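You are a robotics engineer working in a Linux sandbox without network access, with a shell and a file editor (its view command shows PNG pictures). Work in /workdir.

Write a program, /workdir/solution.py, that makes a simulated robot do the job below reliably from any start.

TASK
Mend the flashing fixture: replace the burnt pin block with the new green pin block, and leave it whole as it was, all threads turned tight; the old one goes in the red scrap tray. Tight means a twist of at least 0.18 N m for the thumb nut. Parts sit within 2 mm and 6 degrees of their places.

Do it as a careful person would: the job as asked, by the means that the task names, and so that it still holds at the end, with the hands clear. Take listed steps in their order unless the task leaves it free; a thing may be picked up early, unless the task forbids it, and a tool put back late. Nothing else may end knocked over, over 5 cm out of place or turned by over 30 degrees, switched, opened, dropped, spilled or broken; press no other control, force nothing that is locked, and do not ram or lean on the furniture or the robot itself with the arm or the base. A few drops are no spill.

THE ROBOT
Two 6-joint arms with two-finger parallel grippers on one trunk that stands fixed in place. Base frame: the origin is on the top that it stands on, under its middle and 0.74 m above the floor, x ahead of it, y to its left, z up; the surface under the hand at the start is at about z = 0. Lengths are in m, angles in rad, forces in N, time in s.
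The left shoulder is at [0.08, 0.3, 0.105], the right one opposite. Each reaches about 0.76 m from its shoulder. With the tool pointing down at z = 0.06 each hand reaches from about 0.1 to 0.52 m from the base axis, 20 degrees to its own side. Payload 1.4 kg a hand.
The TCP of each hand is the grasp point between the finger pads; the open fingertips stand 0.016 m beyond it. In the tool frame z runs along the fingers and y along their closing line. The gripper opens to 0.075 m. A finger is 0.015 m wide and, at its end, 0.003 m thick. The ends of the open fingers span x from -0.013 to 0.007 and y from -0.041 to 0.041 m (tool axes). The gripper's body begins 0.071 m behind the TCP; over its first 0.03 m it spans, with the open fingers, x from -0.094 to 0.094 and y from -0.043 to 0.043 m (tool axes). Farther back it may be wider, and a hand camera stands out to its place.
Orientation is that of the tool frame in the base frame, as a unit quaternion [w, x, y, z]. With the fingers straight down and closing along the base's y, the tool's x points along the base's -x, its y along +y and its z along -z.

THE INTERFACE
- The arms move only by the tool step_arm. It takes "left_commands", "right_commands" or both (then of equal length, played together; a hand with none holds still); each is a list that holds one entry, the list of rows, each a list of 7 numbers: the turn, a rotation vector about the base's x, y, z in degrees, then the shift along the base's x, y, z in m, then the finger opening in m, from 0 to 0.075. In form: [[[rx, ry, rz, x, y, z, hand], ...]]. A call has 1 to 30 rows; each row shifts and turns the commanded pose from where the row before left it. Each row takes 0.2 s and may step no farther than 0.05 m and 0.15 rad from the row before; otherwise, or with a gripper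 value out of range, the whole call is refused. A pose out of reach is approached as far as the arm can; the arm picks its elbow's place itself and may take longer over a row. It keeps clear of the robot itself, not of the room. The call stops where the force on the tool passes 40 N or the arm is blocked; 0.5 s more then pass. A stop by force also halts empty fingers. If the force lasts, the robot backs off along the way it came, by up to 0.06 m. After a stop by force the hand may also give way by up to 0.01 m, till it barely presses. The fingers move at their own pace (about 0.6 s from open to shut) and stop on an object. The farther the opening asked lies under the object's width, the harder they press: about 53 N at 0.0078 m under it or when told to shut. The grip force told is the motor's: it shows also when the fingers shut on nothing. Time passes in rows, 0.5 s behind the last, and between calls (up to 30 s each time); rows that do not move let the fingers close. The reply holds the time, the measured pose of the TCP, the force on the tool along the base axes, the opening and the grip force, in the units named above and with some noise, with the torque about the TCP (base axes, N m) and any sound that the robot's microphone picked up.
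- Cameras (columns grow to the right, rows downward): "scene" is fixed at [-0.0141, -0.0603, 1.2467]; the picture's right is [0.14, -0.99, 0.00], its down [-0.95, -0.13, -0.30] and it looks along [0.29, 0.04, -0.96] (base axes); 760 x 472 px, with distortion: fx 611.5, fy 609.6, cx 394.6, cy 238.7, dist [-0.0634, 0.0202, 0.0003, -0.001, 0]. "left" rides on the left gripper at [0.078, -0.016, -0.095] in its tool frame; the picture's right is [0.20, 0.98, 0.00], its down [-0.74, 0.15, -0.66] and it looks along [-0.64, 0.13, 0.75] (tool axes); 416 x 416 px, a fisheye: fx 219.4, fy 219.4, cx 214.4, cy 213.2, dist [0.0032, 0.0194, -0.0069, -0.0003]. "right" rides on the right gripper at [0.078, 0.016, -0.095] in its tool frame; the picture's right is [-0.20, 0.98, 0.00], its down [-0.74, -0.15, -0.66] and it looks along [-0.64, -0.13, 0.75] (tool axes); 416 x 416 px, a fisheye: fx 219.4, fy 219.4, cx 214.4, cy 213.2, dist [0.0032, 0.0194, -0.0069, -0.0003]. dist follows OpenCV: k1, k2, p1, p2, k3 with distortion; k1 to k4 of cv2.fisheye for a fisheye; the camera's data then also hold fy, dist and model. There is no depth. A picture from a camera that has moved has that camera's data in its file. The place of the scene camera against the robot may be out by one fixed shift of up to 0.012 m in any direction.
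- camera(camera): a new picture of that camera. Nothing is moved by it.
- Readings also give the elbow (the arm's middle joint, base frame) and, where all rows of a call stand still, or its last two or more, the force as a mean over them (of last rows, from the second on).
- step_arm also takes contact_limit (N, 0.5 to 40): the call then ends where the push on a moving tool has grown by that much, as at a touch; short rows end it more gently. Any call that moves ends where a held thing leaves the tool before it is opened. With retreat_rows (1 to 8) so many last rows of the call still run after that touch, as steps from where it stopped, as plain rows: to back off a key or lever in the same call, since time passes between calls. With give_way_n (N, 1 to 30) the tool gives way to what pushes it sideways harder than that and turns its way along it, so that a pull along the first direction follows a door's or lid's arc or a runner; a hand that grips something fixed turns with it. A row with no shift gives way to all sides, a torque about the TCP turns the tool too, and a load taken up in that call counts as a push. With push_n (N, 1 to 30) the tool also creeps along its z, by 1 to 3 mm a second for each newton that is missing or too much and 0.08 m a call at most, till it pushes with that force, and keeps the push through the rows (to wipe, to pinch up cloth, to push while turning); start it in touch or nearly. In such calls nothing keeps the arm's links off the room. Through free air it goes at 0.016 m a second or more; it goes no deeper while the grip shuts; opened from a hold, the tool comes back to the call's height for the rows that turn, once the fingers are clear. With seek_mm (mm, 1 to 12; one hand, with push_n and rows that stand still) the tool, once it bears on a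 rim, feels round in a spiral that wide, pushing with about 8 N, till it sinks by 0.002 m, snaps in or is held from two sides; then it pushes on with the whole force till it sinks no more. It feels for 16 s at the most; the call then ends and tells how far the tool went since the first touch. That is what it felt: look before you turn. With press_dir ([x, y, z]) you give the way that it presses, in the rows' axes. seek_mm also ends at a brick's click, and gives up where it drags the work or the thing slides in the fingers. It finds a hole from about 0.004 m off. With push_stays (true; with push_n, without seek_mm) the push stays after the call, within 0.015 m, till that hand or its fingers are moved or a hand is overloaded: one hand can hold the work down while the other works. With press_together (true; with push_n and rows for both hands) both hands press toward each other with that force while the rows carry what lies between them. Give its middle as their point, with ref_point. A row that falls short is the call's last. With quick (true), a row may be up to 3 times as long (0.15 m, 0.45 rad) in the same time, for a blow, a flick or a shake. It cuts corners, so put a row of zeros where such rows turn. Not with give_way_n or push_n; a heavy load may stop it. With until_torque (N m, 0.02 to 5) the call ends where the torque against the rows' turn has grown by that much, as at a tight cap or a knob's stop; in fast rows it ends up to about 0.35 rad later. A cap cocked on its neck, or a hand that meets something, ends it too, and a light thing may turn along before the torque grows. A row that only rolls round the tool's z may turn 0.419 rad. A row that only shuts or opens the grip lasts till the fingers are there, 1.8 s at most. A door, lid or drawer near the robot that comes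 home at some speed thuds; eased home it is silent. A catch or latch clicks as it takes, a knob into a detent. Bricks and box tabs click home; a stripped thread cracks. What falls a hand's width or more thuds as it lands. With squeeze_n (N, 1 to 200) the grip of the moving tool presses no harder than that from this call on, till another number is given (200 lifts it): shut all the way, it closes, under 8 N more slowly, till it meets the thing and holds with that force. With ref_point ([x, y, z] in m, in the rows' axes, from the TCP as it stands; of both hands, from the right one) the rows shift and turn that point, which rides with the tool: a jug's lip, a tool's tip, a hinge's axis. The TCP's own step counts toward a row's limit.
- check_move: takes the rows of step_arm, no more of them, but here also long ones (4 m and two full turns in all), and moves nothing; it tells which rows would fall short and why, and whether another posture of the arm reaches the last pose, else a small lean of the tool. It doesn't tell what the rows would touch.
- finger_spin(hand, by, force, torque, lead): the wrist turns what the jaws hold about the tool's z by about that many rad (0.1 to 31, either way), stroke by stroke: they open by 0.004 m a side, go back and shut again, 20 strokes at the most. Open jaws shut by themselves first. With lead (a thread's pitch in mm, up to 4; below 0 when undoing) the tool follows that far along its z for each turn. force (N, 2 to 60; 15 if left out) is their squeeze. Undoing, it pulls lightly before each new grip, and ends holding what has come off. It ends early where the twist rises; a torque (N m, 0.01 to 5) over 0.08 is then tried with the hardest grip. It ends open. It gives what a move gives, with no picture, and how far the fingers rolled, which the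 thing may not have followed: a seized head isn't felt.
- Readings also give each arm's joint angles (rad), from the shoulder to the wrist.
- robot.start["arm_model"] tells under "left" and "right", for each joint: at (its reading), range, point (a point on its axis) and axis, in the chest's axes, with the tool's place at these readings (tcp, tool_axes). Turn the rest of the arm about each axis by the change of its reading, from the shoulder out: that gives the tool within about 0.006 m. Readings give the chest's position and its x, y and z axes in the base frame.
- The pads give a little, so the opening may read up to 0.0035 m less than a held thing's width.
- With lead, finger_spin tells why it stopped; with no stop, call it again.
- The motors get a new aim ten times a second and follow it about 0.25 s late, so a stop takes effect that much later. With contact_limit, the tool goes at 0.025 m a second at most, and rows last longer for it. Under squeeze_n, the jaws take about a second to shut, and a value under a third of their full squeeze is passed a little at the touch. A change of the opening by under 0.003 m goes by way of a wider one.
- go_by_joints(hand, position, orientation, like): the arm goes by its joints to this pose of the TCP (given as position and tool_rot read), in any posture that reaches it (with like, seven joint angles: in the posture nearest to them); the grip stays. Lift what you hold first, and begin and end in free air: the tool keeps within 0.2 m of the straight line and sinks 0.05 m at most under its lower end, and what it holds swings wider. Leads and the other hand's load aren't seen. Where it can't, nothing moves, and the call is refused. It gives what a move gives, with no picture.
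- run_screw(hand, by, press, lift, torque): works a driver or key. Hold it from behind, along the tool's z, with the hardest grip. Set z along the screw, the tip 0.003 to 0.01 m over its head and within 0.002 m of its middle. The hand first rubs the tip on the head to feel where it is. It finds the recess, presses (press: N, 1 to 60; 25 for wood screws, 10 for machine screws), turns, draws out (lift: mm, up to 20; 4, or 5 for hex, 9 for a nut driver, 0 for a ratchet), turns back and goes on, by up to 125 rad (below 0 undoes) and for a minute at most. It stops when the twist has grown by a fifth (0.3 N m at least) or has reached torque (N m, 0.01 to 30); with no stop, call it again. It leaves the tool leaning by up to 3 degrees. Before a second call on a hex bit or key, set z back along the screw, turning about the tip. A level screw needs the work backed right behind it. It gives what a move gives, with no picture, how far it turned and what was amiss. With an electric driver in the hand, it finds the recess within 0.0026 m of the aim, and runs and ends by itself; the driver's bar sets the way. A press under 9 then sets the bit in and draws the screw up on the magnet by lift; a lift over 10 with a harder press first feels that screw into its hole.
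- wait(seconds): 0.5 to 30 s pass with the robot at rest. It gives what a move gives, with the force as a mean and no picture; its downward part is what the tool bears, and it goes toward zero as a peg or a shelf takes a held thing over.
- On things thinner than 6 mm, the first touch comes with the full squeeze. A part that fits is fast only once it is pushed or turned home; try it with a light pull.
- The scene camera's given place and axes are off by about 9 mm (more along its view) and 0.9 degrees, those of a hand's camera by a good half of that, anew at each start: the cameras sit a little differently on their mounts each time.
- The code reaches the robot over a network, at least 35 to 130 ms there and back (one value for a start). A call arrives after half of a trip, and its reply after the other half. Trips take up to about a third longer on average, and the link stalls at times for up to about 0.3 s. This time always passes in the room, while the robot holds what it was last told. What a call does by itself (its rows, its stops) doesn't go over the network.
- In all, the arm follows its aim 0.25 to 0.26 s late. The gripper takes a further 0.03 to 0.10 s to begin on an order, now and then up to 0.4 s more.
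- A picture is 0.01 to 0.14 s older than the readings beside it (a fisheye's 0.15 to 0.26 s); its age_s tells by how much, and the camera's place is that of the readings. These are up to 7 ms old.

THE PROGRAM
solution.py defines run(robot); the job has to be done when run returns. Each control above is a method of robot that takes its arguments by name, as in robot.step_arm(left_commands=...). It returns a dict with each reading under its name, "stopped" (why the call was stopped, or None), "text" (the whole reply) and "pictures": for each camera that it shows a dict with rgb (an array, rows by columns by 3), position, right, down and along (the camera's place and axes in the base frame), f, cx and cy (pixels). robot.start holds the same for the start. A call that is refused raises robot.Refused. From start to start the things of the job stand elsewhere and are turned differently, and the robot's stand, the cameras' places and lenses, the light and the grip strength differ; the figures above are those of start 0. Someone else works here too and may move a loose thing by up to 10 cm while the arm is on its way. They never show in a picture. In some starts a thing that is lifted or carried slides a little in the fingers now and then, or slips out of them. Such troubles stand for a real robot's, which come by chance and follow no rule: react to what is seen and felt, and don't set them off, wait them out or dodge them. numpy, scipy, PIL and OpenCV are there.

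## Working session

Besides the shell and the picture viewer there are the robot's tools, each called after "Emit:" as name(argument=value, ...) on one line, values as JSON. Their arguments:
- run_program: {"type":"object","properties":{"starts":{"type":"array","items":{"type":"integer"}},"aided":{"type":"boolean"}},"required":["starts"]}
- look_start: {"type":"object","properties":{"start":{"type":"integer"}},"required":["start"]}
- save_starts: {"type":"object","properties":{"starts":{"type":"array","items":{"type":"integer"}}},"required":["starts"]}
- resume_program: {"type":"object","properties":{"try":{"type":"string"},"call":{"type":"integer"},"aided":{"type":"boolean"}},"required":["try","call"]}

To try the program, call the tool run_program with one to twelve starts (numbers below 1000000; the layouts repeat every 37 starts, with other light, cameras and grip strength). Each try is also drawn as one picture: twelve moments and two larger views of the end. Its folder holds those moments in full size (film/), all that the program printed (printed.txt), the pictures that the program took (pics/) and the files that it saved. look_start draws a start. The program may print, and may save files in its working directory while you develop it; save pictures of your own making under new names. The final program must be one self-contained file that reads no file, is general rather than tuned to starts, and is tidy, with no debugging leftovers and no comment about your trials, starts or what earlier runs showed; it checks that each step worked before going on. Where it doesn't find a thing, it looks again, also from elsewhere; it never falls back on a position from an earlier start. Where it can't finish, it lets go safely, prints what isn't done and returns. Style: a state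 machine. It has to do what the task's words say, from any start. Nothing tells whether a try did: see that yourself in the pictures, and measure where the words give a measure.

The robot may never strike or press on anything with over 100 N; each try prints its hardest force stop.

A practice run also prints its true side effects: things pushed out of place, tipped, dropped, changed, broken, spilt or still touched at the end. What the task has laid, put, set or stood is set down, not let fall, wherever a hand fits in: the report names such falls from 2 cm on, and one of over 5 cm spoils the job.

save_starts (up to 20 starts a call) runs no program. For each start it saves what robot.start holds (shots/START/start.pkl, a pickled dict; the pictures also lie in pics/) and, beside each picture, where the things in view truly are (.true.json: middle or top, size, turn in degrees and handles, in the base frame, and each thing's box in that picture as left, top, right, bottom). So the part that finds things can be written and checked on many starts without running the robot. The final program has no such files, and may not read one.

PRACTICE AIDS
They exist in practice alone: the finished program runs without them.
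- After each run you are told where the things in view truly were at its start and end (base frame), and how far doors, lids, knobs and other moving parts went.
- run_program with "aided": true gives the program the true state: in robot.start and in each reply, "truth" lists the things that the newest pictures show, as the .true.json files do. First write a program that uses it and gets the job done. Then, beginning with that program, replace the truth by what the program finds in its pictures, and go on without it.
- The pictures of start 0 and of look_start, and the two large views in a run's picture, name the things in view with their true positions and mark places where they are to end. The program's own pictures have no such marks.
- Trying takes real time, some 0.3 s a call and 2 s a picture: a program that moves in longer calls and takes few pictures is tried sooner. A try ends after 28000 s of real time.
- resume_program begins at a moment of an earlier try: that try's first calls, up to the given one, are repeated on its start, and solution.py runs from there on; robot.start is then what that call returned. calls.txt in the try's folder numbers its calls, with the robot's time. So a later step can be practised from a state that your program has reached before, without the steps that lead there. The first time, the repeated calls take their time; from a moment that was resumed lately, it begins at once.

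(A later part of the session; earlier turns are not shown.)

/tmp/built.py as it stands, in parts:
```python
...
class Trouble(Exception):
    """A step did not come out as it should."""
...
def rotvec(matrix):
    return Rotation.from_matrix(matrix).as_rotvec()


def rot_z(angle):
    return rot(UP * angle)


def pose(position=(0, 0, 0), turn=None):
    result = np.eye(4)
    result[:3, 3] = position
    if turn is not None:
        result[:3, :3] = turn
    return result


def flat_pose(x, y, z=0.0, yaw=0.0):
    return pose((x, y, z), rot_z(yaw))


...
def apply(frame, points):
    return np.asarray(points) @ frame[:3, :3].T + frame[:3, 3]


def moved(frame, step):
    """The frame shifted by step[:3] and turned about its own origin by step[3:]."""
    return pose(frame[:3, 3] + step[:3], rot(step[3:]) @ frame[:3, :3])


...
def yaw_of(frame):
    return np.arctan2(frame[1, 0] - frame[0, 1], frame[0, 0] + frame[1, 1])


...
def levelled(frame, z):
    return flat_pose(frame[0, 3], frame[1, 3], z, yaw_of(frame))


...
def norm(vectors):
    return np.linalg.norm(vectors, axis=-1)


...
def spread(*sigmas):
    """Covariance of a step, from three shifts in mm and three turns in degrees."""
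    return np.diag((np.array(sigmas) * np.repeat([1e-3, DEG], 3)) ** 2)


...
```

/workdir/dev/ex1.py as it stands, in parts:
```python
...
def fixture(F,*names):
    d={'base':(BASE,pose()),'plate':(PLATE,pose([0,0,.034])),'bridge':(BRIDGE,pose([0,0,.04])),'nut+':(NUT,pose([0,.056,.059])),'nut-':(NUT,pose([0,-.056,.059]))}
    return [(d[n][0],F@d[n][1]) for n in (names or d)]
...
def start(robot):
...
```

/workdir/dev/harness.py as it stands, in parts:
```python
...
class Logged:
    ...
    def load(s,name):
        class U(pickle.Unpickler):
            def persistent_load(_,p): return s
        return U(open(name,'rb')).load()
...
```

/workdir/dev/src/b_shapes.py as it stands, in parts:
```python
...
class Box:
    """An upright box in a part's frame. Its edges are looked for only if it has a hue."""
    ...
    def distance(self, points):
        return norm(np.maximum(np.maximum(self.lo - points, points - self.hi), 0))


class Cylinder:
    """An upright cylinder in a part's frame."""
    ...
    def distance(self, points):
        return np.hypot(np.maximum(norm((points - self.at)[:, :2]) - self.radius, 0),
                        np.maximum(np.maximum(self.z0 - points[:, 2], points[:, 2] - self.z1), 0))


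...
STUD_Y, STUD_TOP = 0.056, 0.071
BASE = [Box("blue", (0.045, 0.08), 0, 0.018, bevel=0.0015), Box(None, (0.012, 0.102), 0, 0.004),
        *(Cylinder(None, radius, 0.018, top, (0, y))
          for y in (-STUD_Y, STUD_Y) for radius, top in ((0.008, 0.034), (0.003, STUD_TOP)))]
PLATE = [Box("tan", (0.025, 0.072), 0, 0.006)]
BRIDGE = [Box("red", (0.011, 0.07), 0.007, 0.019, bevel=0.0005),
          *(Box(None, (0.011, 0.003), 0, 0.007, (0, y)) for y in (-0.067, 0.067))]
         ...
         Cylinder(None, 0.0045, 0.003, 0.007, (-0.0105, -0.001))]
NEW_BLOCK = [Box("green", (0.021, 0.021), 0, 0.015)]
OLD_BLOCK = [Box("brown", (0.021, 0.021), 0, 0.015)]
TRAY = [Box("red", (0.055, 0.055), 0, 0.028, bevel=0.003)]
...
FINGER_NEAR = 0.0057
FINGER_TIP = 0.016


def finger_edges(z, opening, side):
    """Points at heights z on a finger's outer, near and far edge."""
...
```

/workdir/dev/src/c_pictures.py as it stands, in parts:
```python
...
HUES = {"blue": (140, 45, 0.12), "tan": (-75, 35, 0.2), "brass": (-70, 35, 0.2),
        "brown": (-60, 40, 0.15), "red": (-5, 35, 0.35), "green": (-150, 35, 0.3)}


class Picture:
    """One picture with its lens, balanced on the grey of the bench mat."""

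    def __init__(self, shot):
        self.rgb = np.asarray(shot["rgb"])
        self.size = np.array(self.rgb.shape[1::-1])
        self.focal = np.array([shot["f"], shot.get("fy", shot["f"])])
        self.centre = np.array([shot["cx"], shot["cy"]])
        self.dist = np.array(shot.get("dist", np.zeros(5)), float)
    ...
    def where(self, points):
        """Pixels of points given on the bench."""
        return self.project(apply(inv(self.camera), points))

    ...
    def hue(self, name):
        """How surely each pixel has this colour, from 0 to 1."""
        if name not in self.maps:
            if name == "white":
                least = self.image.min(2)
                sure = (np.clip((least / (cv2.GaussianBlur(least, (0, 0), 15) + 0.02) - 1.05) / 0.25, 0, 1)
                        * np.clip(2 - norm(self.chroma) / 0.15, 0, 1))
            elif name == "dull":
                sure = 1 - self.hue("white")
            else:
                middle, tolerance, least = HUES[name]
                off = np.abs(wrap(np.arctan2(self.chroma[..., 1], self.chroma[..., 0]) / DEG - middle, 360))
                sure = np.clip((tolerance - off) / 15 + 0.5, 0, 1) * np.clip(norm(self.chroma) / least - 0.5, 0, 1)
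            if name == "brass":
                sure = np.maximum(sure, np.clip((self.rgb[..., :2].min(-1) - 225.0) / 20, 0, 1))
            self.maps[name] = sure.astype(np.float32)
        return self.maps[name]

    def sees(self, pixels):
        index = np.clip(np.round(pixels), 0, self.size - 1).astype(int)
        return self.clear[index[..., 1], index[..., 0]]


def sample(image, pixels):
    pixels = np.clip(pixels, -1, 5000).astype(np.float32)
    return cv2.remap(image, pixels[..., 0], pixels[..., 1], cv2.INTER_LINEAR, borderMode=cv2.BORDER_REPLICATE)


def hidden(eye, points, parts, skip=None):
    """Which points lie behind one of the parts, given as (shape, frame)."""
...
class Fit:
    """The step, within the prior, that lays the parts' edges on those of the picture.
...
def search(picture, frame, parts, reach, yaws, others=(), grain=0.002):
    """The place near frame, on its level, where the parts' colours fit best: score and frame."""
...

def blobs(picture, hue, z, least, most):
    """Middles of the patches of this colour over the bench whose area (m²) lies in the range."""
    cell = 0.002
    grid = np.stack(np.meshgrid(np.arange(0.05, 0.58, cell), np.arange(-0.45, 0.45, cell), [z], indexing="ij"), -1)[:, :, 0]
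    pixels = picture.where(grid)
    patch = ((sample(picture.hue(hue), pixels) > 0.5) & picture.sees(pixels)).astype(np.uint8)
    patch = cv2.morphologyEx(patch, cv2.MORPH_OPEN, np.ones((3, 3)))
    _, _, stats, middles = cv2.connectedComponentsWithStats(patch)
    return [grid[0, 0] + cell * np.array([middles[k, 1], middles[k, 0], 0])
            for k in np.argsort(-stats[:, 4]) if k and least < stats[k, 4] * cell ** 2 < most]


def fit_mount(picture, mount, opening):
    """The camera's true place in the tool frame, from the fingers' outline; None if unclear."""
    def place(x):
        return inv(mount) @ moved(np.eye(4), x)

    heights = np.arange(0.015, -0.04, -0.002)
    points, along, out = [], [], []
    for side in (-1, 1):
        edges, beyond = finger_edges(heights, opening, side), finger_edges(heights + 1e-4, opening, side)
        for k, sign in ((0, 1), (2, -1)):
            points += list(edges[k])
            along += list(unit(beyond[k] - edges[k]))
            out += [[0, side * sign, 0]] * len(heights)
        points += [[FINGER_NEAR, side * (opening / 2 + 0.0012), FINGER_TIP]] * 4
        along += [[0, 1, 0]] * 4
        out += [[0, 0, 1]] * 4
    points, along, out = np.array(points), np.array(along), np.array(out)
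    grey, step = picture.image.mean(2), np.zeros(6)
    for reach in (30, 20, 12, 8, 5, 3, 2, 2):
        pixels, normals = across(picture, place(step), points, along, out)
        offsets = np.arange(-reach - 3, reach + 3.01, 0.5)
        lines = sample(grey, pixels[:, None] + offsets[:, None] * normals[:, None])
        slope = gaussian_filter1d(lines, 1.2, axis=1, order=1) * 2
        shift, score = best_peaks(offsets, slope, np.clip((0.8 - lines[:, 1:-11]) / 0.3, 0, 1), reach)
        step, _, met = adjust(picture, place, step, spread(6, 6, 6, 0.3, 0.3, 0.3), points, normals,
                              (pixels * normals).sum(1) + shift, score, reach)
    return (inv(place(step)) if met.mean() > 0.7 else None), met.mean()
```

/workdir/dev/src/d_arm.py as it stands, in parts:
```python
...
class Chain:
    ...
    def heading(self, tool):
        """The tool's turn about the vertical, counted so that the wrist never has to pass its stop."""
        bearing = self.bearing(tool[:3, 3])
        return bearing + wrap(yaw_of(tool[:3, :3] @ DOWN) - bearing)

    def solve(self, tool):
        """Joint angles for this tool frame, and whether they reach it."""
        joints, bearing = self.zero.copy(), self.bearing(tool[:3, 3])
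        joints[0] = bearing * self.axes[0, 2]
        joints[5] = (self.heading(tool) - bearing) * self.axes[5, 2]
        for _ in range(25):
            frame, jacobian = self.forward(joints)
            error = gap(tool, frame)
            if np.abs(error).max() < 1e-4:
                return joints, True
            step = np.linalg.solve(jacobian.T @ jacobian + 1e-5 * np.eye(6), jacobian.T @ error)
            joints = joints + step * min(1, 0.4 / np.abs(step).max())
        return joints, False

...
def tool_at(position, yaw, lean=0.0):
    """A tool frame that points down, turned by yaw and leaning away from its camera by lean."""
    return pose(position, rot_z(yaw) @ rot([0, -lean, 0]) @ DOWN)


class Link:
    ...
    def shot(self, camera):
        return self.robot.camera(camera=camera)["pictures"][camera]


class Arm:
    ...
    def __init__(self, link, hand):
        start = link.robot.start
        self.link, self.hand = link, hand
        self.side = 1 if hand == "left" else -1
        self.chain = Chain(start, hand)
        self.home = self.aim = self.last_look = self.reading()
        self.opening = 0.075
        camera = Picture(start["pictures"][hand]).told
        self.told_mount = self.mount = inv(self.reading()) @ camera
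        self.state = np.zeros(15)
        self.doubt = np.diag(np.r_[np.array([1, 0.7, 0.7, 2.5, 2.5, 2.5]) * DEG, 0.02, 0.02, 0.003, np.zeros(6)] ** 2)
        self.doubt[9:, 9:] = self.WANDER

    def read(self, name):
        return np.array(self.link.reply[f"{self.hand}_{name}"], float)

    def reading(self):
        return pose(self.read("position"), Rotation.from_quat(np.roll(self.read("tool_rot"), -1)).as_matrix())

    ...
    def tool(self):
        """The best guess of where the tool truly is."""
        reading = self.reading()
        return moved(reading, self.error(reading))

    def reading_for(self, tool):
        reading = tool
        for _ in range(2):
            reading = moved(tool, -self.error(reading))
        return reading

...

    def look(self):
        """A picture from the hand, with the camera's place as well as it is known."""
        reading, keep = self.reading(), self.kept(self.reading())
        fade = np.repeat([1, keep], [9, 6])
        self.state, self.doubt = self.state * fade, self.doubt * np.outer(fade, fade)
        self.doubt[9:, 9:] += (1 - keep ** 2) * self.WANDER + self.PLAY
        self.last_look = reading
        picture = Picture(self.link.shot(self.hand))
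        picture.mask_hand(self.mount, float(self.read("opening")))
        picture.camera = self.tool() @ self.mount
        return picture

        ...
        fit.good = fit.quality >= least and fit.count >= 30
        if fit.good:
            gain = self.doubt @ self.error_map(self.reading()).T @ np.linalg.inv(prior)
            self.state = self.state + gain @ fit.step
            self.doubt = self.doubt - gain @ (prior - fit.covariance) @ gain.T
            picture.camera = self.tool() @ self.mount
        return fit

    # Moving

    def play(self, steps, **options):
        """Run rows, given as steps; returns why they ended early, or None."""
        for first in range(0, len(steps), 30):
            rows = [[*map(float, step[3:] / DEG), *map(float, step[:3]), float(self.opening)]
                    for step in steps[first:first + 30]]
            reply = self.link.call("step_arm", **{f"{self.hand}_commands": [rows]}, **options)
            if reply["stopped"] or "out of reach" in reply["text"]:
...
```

View /workdir/v/a.png

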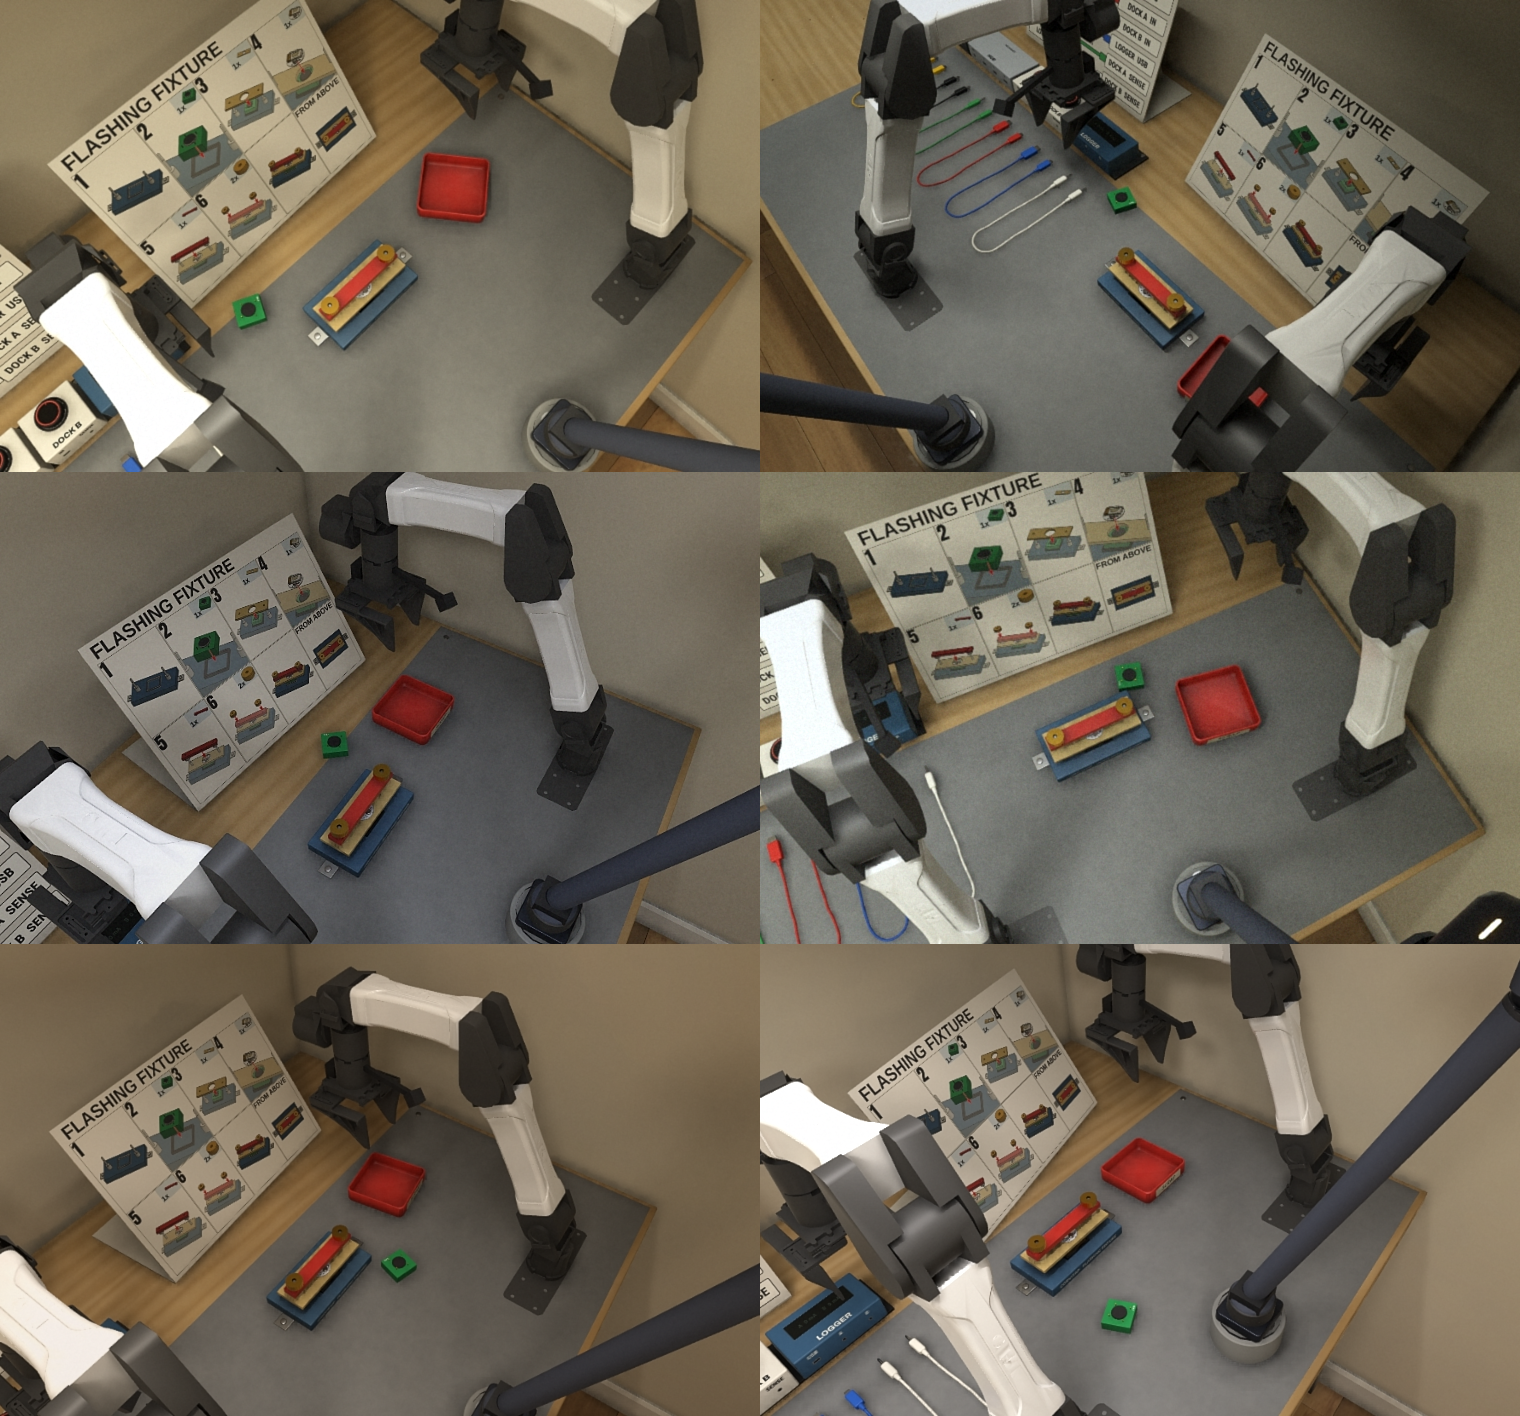

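```bash
cd /workdir/dev; python - <<'EOF'
s=open('src/b_shapes.py').read()
a=s.index('BRIDGE = ['); b=s.index('NEW_BLOCK =')
s=s[:a]+'''BRIDGE = [Box("red", (0.011, 0.07), 0.0093, 0.019, bevel=0.0005),
          *(Box(None, (0.01, 0.003), 0, 0.008, (0, y)) for y in (-0.066, 0.066))]
NUT = [Cylinder("brass", 0.0128, 0.004, 0.014)]
BOARD = [Cylinder("white", 0.0175, 0.0015, 0.0028), Box("tape", (0.0075, 0.0033), 0.003, 0.008, (0.001, 0.0105)),
         Box(None, (0.0075, 0.0102), 0.003, 0.008, (0.001, -0.003)), Cylinder(None, 0.0045, 0.003, 0.007, (-0.0105, 0))]
'''+s[b:]
s=s.replace('''FINGER_TIP = 0.016
''','''FINGER_TIP = 0.016
FINGER_REACH = 0.017  # from the TCP to where the fingertips touch
''')
s=s.rstrip()+'''


def hand_points(opening):
    """Points in the tool frame on the fingers, the gripper's body and its camera."""
    heights = np.arange(FINGER_REACH, -0.06, -0.004)
    points = []
    for side in (-1, 1):
        outer, near, far = finger_edges(heights, opening, side)
        points += [outer, near, far, (outer + far) / 2, (near + far) / 2]
        points.append([[-0.094, side * 0.05, -0.071], [0.01, side * 0.05, -0.071], [0.1, side * 0.03, -0.075]])
    return np.vstack(points)


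def shape_points(shape):
    return np.vstack([solid.samples[0][::2] for solid in shape])


def clearance(points, parts):
    """The least distance between the points and the parts, given as (shape, frame)."""
    return min(solid.distance(apply(inv(frame), points)).min() for shape, frame in parts for solid in shape)


'''
open('src/b_shapes.py','w').write(s)

s=open('src/c_pictures.py').read()
s=s.replace('''"brown": (-60, 40, 0.15),''','''"tape": (-78, 30, 0.4), "brown": (-60, 40, 0.15),''')
s=s.replace('''            elif name == "dull":
                sure = 1 - self.hue("white")
''','')
a=s.index('def blobs('); b=s.index('def fit_mount')
s=s[:a]+'''def blobs(picture, hue, z, least, most, others=()):
    """Middles of the patches of this colour over the bench whose area (m²) lies in the range."""
    cells = BENCH_CELLS + UP * z
    pixels = picture.where(cells)
    patch = (sample(picture.hue(hue), pixels) > 0.5) & picture.sees(pixels)
    patch[patch] = ~hidden(picture.camera[:3, 3], cells[patch], others)
    patch = cv2.morphologyEx(patch.astype(np.uint8), cv2.MORPH_OPEN, np.ones((2, 2)))
    _, _, stats, middles = cv2.connectedComponentsWithStats(patch)
    return [cells[0, 0] + CELL * np.array([middles[k, 1], middles[k, 0], 0])
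            for k in np.argsort(-stats[:, 4]) if k and least < stats[k, 4] * CELL ** 2 < most]


def bare_cells(picture, others):
    """Which cells of the bench the picture shows, and which of them are bare mat."""
    eye, pixels = picture.camera[:3, 3], picture.where(BENCH_CELLS)
    seen = picture.sees(pixels) & (norm(BENCH_CELLS - eye) < 1.8 * eye[2])
    seen[seen] = ~hidden(eye, BENCH_CELLS[seen], others)
    light = sample(cv2.GaussianBlur(picture.image.mean(2), (0, 0), 0.7), pixels)
    around = cv2.medianBlur(np.clip(light * 100, 0, 255).astype(np.uint8), 21) / 100
    return seen, ((norm(sample(picture.chroma, pixels)) < 0.16) & (light > 0.3)
                  & (light < 1.35 * around) & (light > 0.6 * around))


'''+s[b:]
s=s.replace('''class Picture:''','''CELL = 0.002
BENCH_CELLS = np.stack(np.meshgrid(np.arange(0.06, 0.56, CELL), np.arange(-0.44, 0.44, CELL), [0.0],
                                   indexing="ij"), -1)[:, :, 0]


class Picture:''',1).replace('''0.3)}


CELL''','''0.3)}
CELL''')
open('src/c_pictures.py','w').write(s.rstrip()+'\n\n\n')

s=open('src/d_arm.py').read()
s=s.replace('''    def solve(self, tool):''','''    def between(self, start, goal, pace, turn):
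        """Tool frames from start to goal, at most pace and turn apart."""
        ends = []
        for frame in (start, goal):
            yaw = self.heading(frame)
            ends.append(np.r_[frame[:3, 3], yaw, rotvec(frame[:3, :3] @ DOWN @ rot_z(-yaw))])
        way = ends[1] - ends[0]
        count = int(np.ceil(max(norm(way[:3]) / pace, (abs(way[3]) + norm(way[4:])) / turn, 1)))
        return [pose(x[:3], rot(x[4:]) @ rot_z(x[3]) @ DOWN) for x in np.linspace(*ends, count + 1)]

    def solve(self, tool):''')
s=s.replace('''        camera = Picture(start["pictures"][hand]).told
        self.told_mount = self.mount = inv(self.reading()) @ camera
''','''        self.load = self.hold = self.first_hold = None  # the part in the fingers, and its frame in the tool's
        self.mount = inv(self.reading()) @ Picture(start["pictures"][hand]).told
''')
a=s.index('    def look(self):')
s=s[:a]+'''    def find_mount(self):
        """Measure where the camera sits, from the fingers in its picture; tells whether it could."""
        mount = fit_mount(Picture(self.link.shot(self.hand)), self.mount, float(self.read("opening")))
        if mount is not None:
            self.mount = mount
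        return mount is not None

'''+s[a:]
a=s.index('    # Moving')
s=s[:a]+'''    def find_hold(self, picture):
        """Measure how the load sits in the fingers; tells whether it could."""
        def place(step):
            return inv(self.mount) @ moved(self.first_hold, step)

        prior, parts = spread(2, 0.4, 2, 0.5, 2.5, 0.5), [(self.load.shape, np.eye(4))]
        last = gap(self.hold, self.first_hold)
        fit = Fit(picture, place, prior, parts, step=last, reaches=(4, 3, 2, 2))
        if fit.quality < 0.8:
            slides = [np.array([x, 0, z, 0, pivot * DEG, 0]) for x in (-0.004, 0, 0.004)
                      for z in (0, 0.004) for pivot in (-8, 0, 8)]
            other = max((Fit(picture, place, 4 * prior, parts, step=last + slide) for slide in slides),
                        key=lambda f: f.quality)
            if other.quality > fit.quality + 0.1:
                fit = other
        if fit.quality >= 0.6:
            self.hold = moved(self.first_hold, fit.step)
        return fit.quality >= 0.6

    def carried(self):
        """The load as a list of (shape, frame)."""
        return [(self.load.shape, self.tool() @ self.hold)] if self.load else []

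    # Moving

    def call(self, name, **arguments):
        reply = self.link.call(name, **arguments)
        if self.load and self.read("opening") < self.load.width - 0.006:
            self.load.frame, self.load, self.aim = self.tool() @ self.hold, None, self.reading()
            raise Trouble("it slipped out of the fingers")
        return reply

    def play(self, steps, **options):
        """Run rows, given as steps; returns why they ended early, or None."""
        for first in range(0, len(steps), 30):
            rows = [[*map(float, step[3:] / DEG), *map(float, step[:3]), float(self.opening)]
                    for step in steps[first:first + 30]]
            reply = self.call("step_arm", **{f"{self.hand}_commands": [rows]}, **options)
            if reply["stopped"] or "out of reach" in reply["text"]:
                self.aim = self.reading()
                return reply["stopped"] or "out of reach"
            for step in steps[first:first + 30]:
                self.aim = moved(self.aim, step)
        return None

    def steps(self, readings, pace):
        frames = [frame for a, b in zip([self.aim] + readings, readings)
                  for frame in self.chain.between(a, b, pace, min(0.13, 8 * pace))[1:]]
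        return [gap(after, before) for before, after in zip([self.aim] + frames, frames)]

    def try_move(self, *tools, pace=0.025, **options):
        """Go through these true tool frames; returns why it ended early, or None."""
        return self.play(self.steps([self.reading_for(tool) for tool in tools], pace) + [np.zeros(6)], **options)

    def move(self, *tools, **options):
        why = self.try_move(*tools, **options)
        if why:
            raise Trouble(f"the {self.hand} arm did not get through: {why}")

    def settle(self, tool, within=0.0006):
        """Work the tool onto this frame against the joints' friction."""
        goal = self.reading_for(tool)
        for _ in range(5):
            error = gap(goal, self.reading())
            if norm(error[:3]) < within and norm(error[3:5]) < DEG and abs(error[5]) < 0.4 * DEG:
                break
            self.play(self.steps([moved(self.aim, 0.7 * error)], 0.01))
        self.aim = goal

    def lower(self, tool, expected):
        """Go down towards this frame till the tool bears on something; tells whether it does.

        Friction can pass for a touch, so one above the expected height must take a harder push.
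        """
        limit = 4
        for _ in range(12):
            before = self.tool()[2, 3]
            why = self.try_move(tool, pace=0.002, contact_limit=limit)
            if why == "out of reach":
                raise Trouble(f"the {self.hand} arm cannot reach down there")
            if not why:
                return False
            if before - self.tool()[2, 3] < 0.0007:
                if before < expected or limit > 12:
                    break
                limit += 3
        return True

    def seek(self, width):
        """Feel round for a hole, pressing down lightly."""
        self.play([np.zeros(6)] * 10, push_n=6, seek_mm=width, press_dir=[0, 0, -1])
        self.aim = self.reading()

    def spin(self, angle, **options):
        """Turn a nut stroke by stroke, clockwise from above; the reply."""
        reply = self.call("finger_spin", hand=self.hand, by=angle, force=25, lead=float(np.sign(angle)), **options)
        self.aim, self.opening = self.reading(), min(float(self.read("opening")), 0.075)
        return reply

    def open(self, opening):
        self.load, self.opening = None, min(opening, 0.075)
        self.play([np.zeros(6)] * 3)

    def take(self, part, hold):
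        """Shut the fingers on the part."""
        self.opening = 0.0
        self.play([np.zeros(6)] * 6, squeeze_n=part.squeeze)
        if not -0.004 < self.read("opening") - part.width < 0.002:
            raise Trouble(f"the fingers shut to {self.read('opening'):.4f} m")
        self.load, self.hold, self.first_hold = part, hold, hold


'''
open('src/d_arm.py','w').write(s)
s=open('src/c_pictures.py').read()
s=s.replace("    return (inv(place(step)) if met.mean() > 0.7 else None), met.mean()","    return inv(place(step)) if met.mean() > 0.7 else None")
open('src/c_pictures.py','w').write(s)
EOF
cat > src/e_bench.py <<'EOF'
# ---------------------------------------------------------------- the bench

class Thing:
    """Something on the bench, and its frame as last seen."""

    def __init__(self, name, shape, period):
        self.name, self.shape = name, shape
        self.period = period * DEG  # the turn after which it looks the same
        self.frame, self.seated = None, False
        self.points = shape_points(shape)
        self.size = np.ptp(self.points, axis=0)


class Part(Thing):
    """A piece of the fixture.

    seat is its foot in the fixture's frame, entry the foot's height where it first meets the fixture.
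    The fingertips go to grip, where it measures width, with the tool turned by one of turns and
    leaning by one of leans. ledge is a level under the grip that the fingertips can feel for.
    """

    def __init__(self, name, shape, period, seat, entry, grip, width, turns, leans=(0,), ledge=None, squeeze=40):
        super().__init__(name, shape, period)
        self.seat, self.entry, self.width, self.ledge, self.squeeze = pose(seat), entry, width, ledge, squeeze
        self.grips = [tool_at(grip + UP * FINGER_NEAR * abs(lean) * DEG, turn * DEG, lean * DEG)
                      @ pose(-UP * FINGER_REACH) for turn in turns for lean in leans]
        self.opening = width + (0.02 if name != "reference board" else 0.008)
        self.spot = None  # a place on the mat that is kept free for it


class Nut(Part):
    """A thumb nut; its seat is where the thread begins."""

    HOME = 0.059

    def __init__(self, name, y):
        super().__init__(name, NUT, 0, (0, y, 0.065), STUD_TOP, (0, 0, 0.003), 0.0256, range(0, 360, 30))
        self.tight = True


class Bench:
    """What lies where. The fixture as the scene camera sees it anchors all frames."""

    LABEL = np.array([[x, y, 0.015] for x in (-0.0175, -0.0165) for y in np.linspace(-0.0155, -0.0095, 7)])

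    def __init__(self):
        block = dict(seat=(0, 0, 0.018), entry=0.023, grip=(0, 0, 0.007), width=0.042,
                     turns=(0, 90, 180, 270), leans=(0, -10, 10, -20, 20))
        self.old = Part("burnt pin block", OLD_BLOCK, 90, **block)
        self.new = Part("green pin block", NEW_BLOCK, 90, **block)
        self.plate = Part("nest plate", PLATE, 180, (0, 0, 0.034), STUD_TOP, (0, 0, 0.0008), 0.05,
                          (90, 270), (0, -6, 6), ledge=0.0)
        self.board = Part("reference board", BOARD, 360, (0, 0, 0.037), 0.04, (-0.003, 0, 0.0037), 0.023,
                          (90, 270), (0, -4, 4), ledge=0.003, squeeze=20)
        self.bridge = Part("red bridge", BRIDGE, 180, (0, 0, 0.04), STUD_TOP, (0, 0, 0.008), 0.022,
                           (90, 270), (0, -8, 8))
        self.nuts = [Nut("left thumb nut", STUD_Y), Nut("right thumb nut", -STUD_Y)]
        self.tray = Thing("scrap tray", TRAY, 90)
        self.stack = [self.plate, self.board, self.bridge, *self.nuts]  # over the pin block, from the bottom up
        self.fixture = None
        self.bare = np.zeros(BENCH_CELLS.shape[:2], bool)

    def seat_of(self, part):
        return self.fixture @ part.seat

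    def things(self, *but):
        """All that is known to lie about, as (shape, frame)."""
        return [(BASE, self.fixture)] + [(thing.shape, thing.frame) for thing in (self.old, self.new, self.tray, *self.stack)
                                         if thing.frame is not None and thing not in but]

    def landmarks(self):
        return [part for part in (self.plate, self.bridge) if part.seated]

    def find_fixture(self, picture):
        """Place the assembled fixture; tells whether it was found."""
        heights = {part: Nut.HOME if part in self.nuts else part.seat[2, 3] for part in (self.old, *self.stack)}
        places = {part: flat_pose(*part.seat[:2, 3], z) for part, z in heights.items()}
        parts = [(BASE, np.eye(4))] + [(part.shape, places[part]) for part in (self.plate, self.bridge, *self.nuts)]
        found = [search(picture, flat_pose(*middle[:2]), parts, 0.024, np.arange(-9, 10, 3) * DEG, grain=0.003)
                 for middle in blobs(picture, "red", 0.055, 8e-4, 6e-3)]
        score, frame = max(found, key=lambda x: x[0], default=(0, None))
        if score < 0.45:
            return False
        fit = Fit(picture, lambda step: inv(picture.camera) @ moved(frame, step),
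                  spread(5, 5, 0.01, 0.01, 0.01, 3), parts, reaches=(3, 2, 2))
        self.fixture = levelled(moved(frame, fit.step), 0)
        for part, place in places.items():
            part.frame, part.seated = self.fixture @ place, True
        return True

    def fit(self, picture, thing, frame, prior, carried=()):
        """The thing's frame near this one, or None if the picture does not show it there."""
        parts, others = [(thing.shape, np.eye(4))], self.things(thing) + list(carried)

        def attempt(start):
            return Fit(picture, lambda step: inv(picture.camera) @ moved(frame, step), prior, parts,
                       [(shape, inv(start) @ at) for shape, at in others], gap(start, frame))

        fit = attempt(frame)
        if fit.quality < 0.8:
            yaws = np.arange(-9, 10, 3) * DEG if thing.period else [0]
            fit = max(fit, attempt(search(picture, frame, parts, 0.012, yaws, others)[1]), key=lambda f: f.quality)
        return moved(frame, fit.step) if fit.quality >= 0.6 and fit.count >= 20 else None

    def discover(self, picture, thing, carried=()):
        """Where on the mat the thing seems to lie, or None."""
        parts, others = [(thing.shape, np.eye(4))], self.things(thing) + list(carried)
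        area, hue = thing.size[0] * thing.size[1], thing.shape[-1 if thing is not self.board else 1].hue or thing.shape[0].hue
        grain = 0.002 if area < 0.0015 else 0.003
        yaws = np.arange(-thing.period / 2, thing.period / 2 - 1e-6, 1.6 * grain / norm(thing.size[:2] / 2)) if thing.period else [0]
        last = 0.0 if thing.frame is None else yaw_of(thing.frame)
        least = 4e-5 if thing is self.board else 0.2 * area
        found = [search(picture, flat_pose(*middle[:2], 0, last), parts, 0.012 + 0.12 * thing.size.max(), yaws, others, grain)
                 for middle in blobs(picture, hue, 0.7 * thing.points[:, 2].max(), least, 3 * area, others)
                 if middle[0] < self.fixture[0, 3] + 0.16]
        score, frame = max(found, key=lambda x: x[0], default=(0, None))
        return frame if score > 0.35 else None

    def by_label(self, picture, frame):
        """The green block's frame turned so that its label lies as the burnt one's does; None if unclear."""
        frames = [frame @ flat_pose(0, 0, 0, k * np.pi / 2) for k in range(4)]
        pixels = picture.where(np.array([apply(turned, self.LABEL) for turned in frames]))
        colours = sample(picture.image, pixels).mean(1)
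        whiteness = np.where(picture.sees(pixels).all(1), colours[:, 0] / (colours[:, 1] + 0.05), np.nan)
        if np.isnan(whiteness).sum() > 1:
            return None
        *_, second, best = np.sort(whiteness[~np.isnan(whiteness)])
        return frames[np.nanargmax(whiteness)] if best > second + 0.12 else None

    def note_mat(self, picture, carried=()):
        seen, bare = bare_cells(picture, self.things() + list(carried))
        self.bare[seen] = bare[seen]

    def room(self, part):
        """For each cell, how far it lies from all that is in the part's way."""
        taken = self.things(part) + [(other.shape, other.spot) for other in self.stack
                                     if other.spot is not None and other is not part]
        free = cv2.morphologyEx(self.bare.astype(np.uint8), cv2.MORPH_CLOSE, np.ones((2, 2)))
        for shape, frame in taken:
            corners = (apply(frame, shape_points(shape)) - BENCH_CELLS[0, 0])[:, 1::-1] / CELL
            cv2.fillConvexPoly(free, cv2.convexHull(np.round(corners).astype(np.int32)), 0)
        free[BENCH_CELLS[..., 0] < 0.1] = 0
        return cv2.distanceTransform(free, cv2.DIST_L2, 5) * CELL

    @staticmethod
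    def room_at(room, part, places, yaw):
        """The least room round the part at each of these places."""
        points = places[:, None] + apply(flat_pose(0, 0, 0, yaw), part.points[::3])
        return sample(room, (points - BENCH_CELLS[0, 0])[..., 1::-1] / CELL).min(1)

    def free_spots(self, part):
        """Frames on bare mat with room for the part and the fingers, the handiest first."""
        room, places = self.room(part), BENCH_CELLS[::7, ::7].reshape(-1, 3)
        places = places[norm(places - self.fixture[:3, 3]) < 0.27]
        spots = []
        for turn in np.arange(-180, 180, 30) * DEG:
            yaw = yaw_of(self.fixture) + turn
            margin = self.room_at(room, part, places, yaw)
            cost = (norm(places - self.fixture[:3, 3]) + 8 * np.maximum(0.026 - margin, 0) + 0.015 * abs(turn)
                    + 0.5 * np.maximum(places[:, 0] - self.fixture[0, 3], 0))
            spots += [(cost[k], *places[k, :2], yaw) for k in np.flatnonzero(margin > 0.014)]
        return [flat_pose(x, y, 0, yaw) for _, x, y, yaw in sorted(spots)]

    def overreach(self, points):
        """How far the points go into the space behind the mat, where the card leans."""
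        return max(0.0, (points[:, 0] - self.fixture[0, 3] - 0.12 - 0.7 * points[:, 2]).max())


EOF
```

```text
(no output)
```

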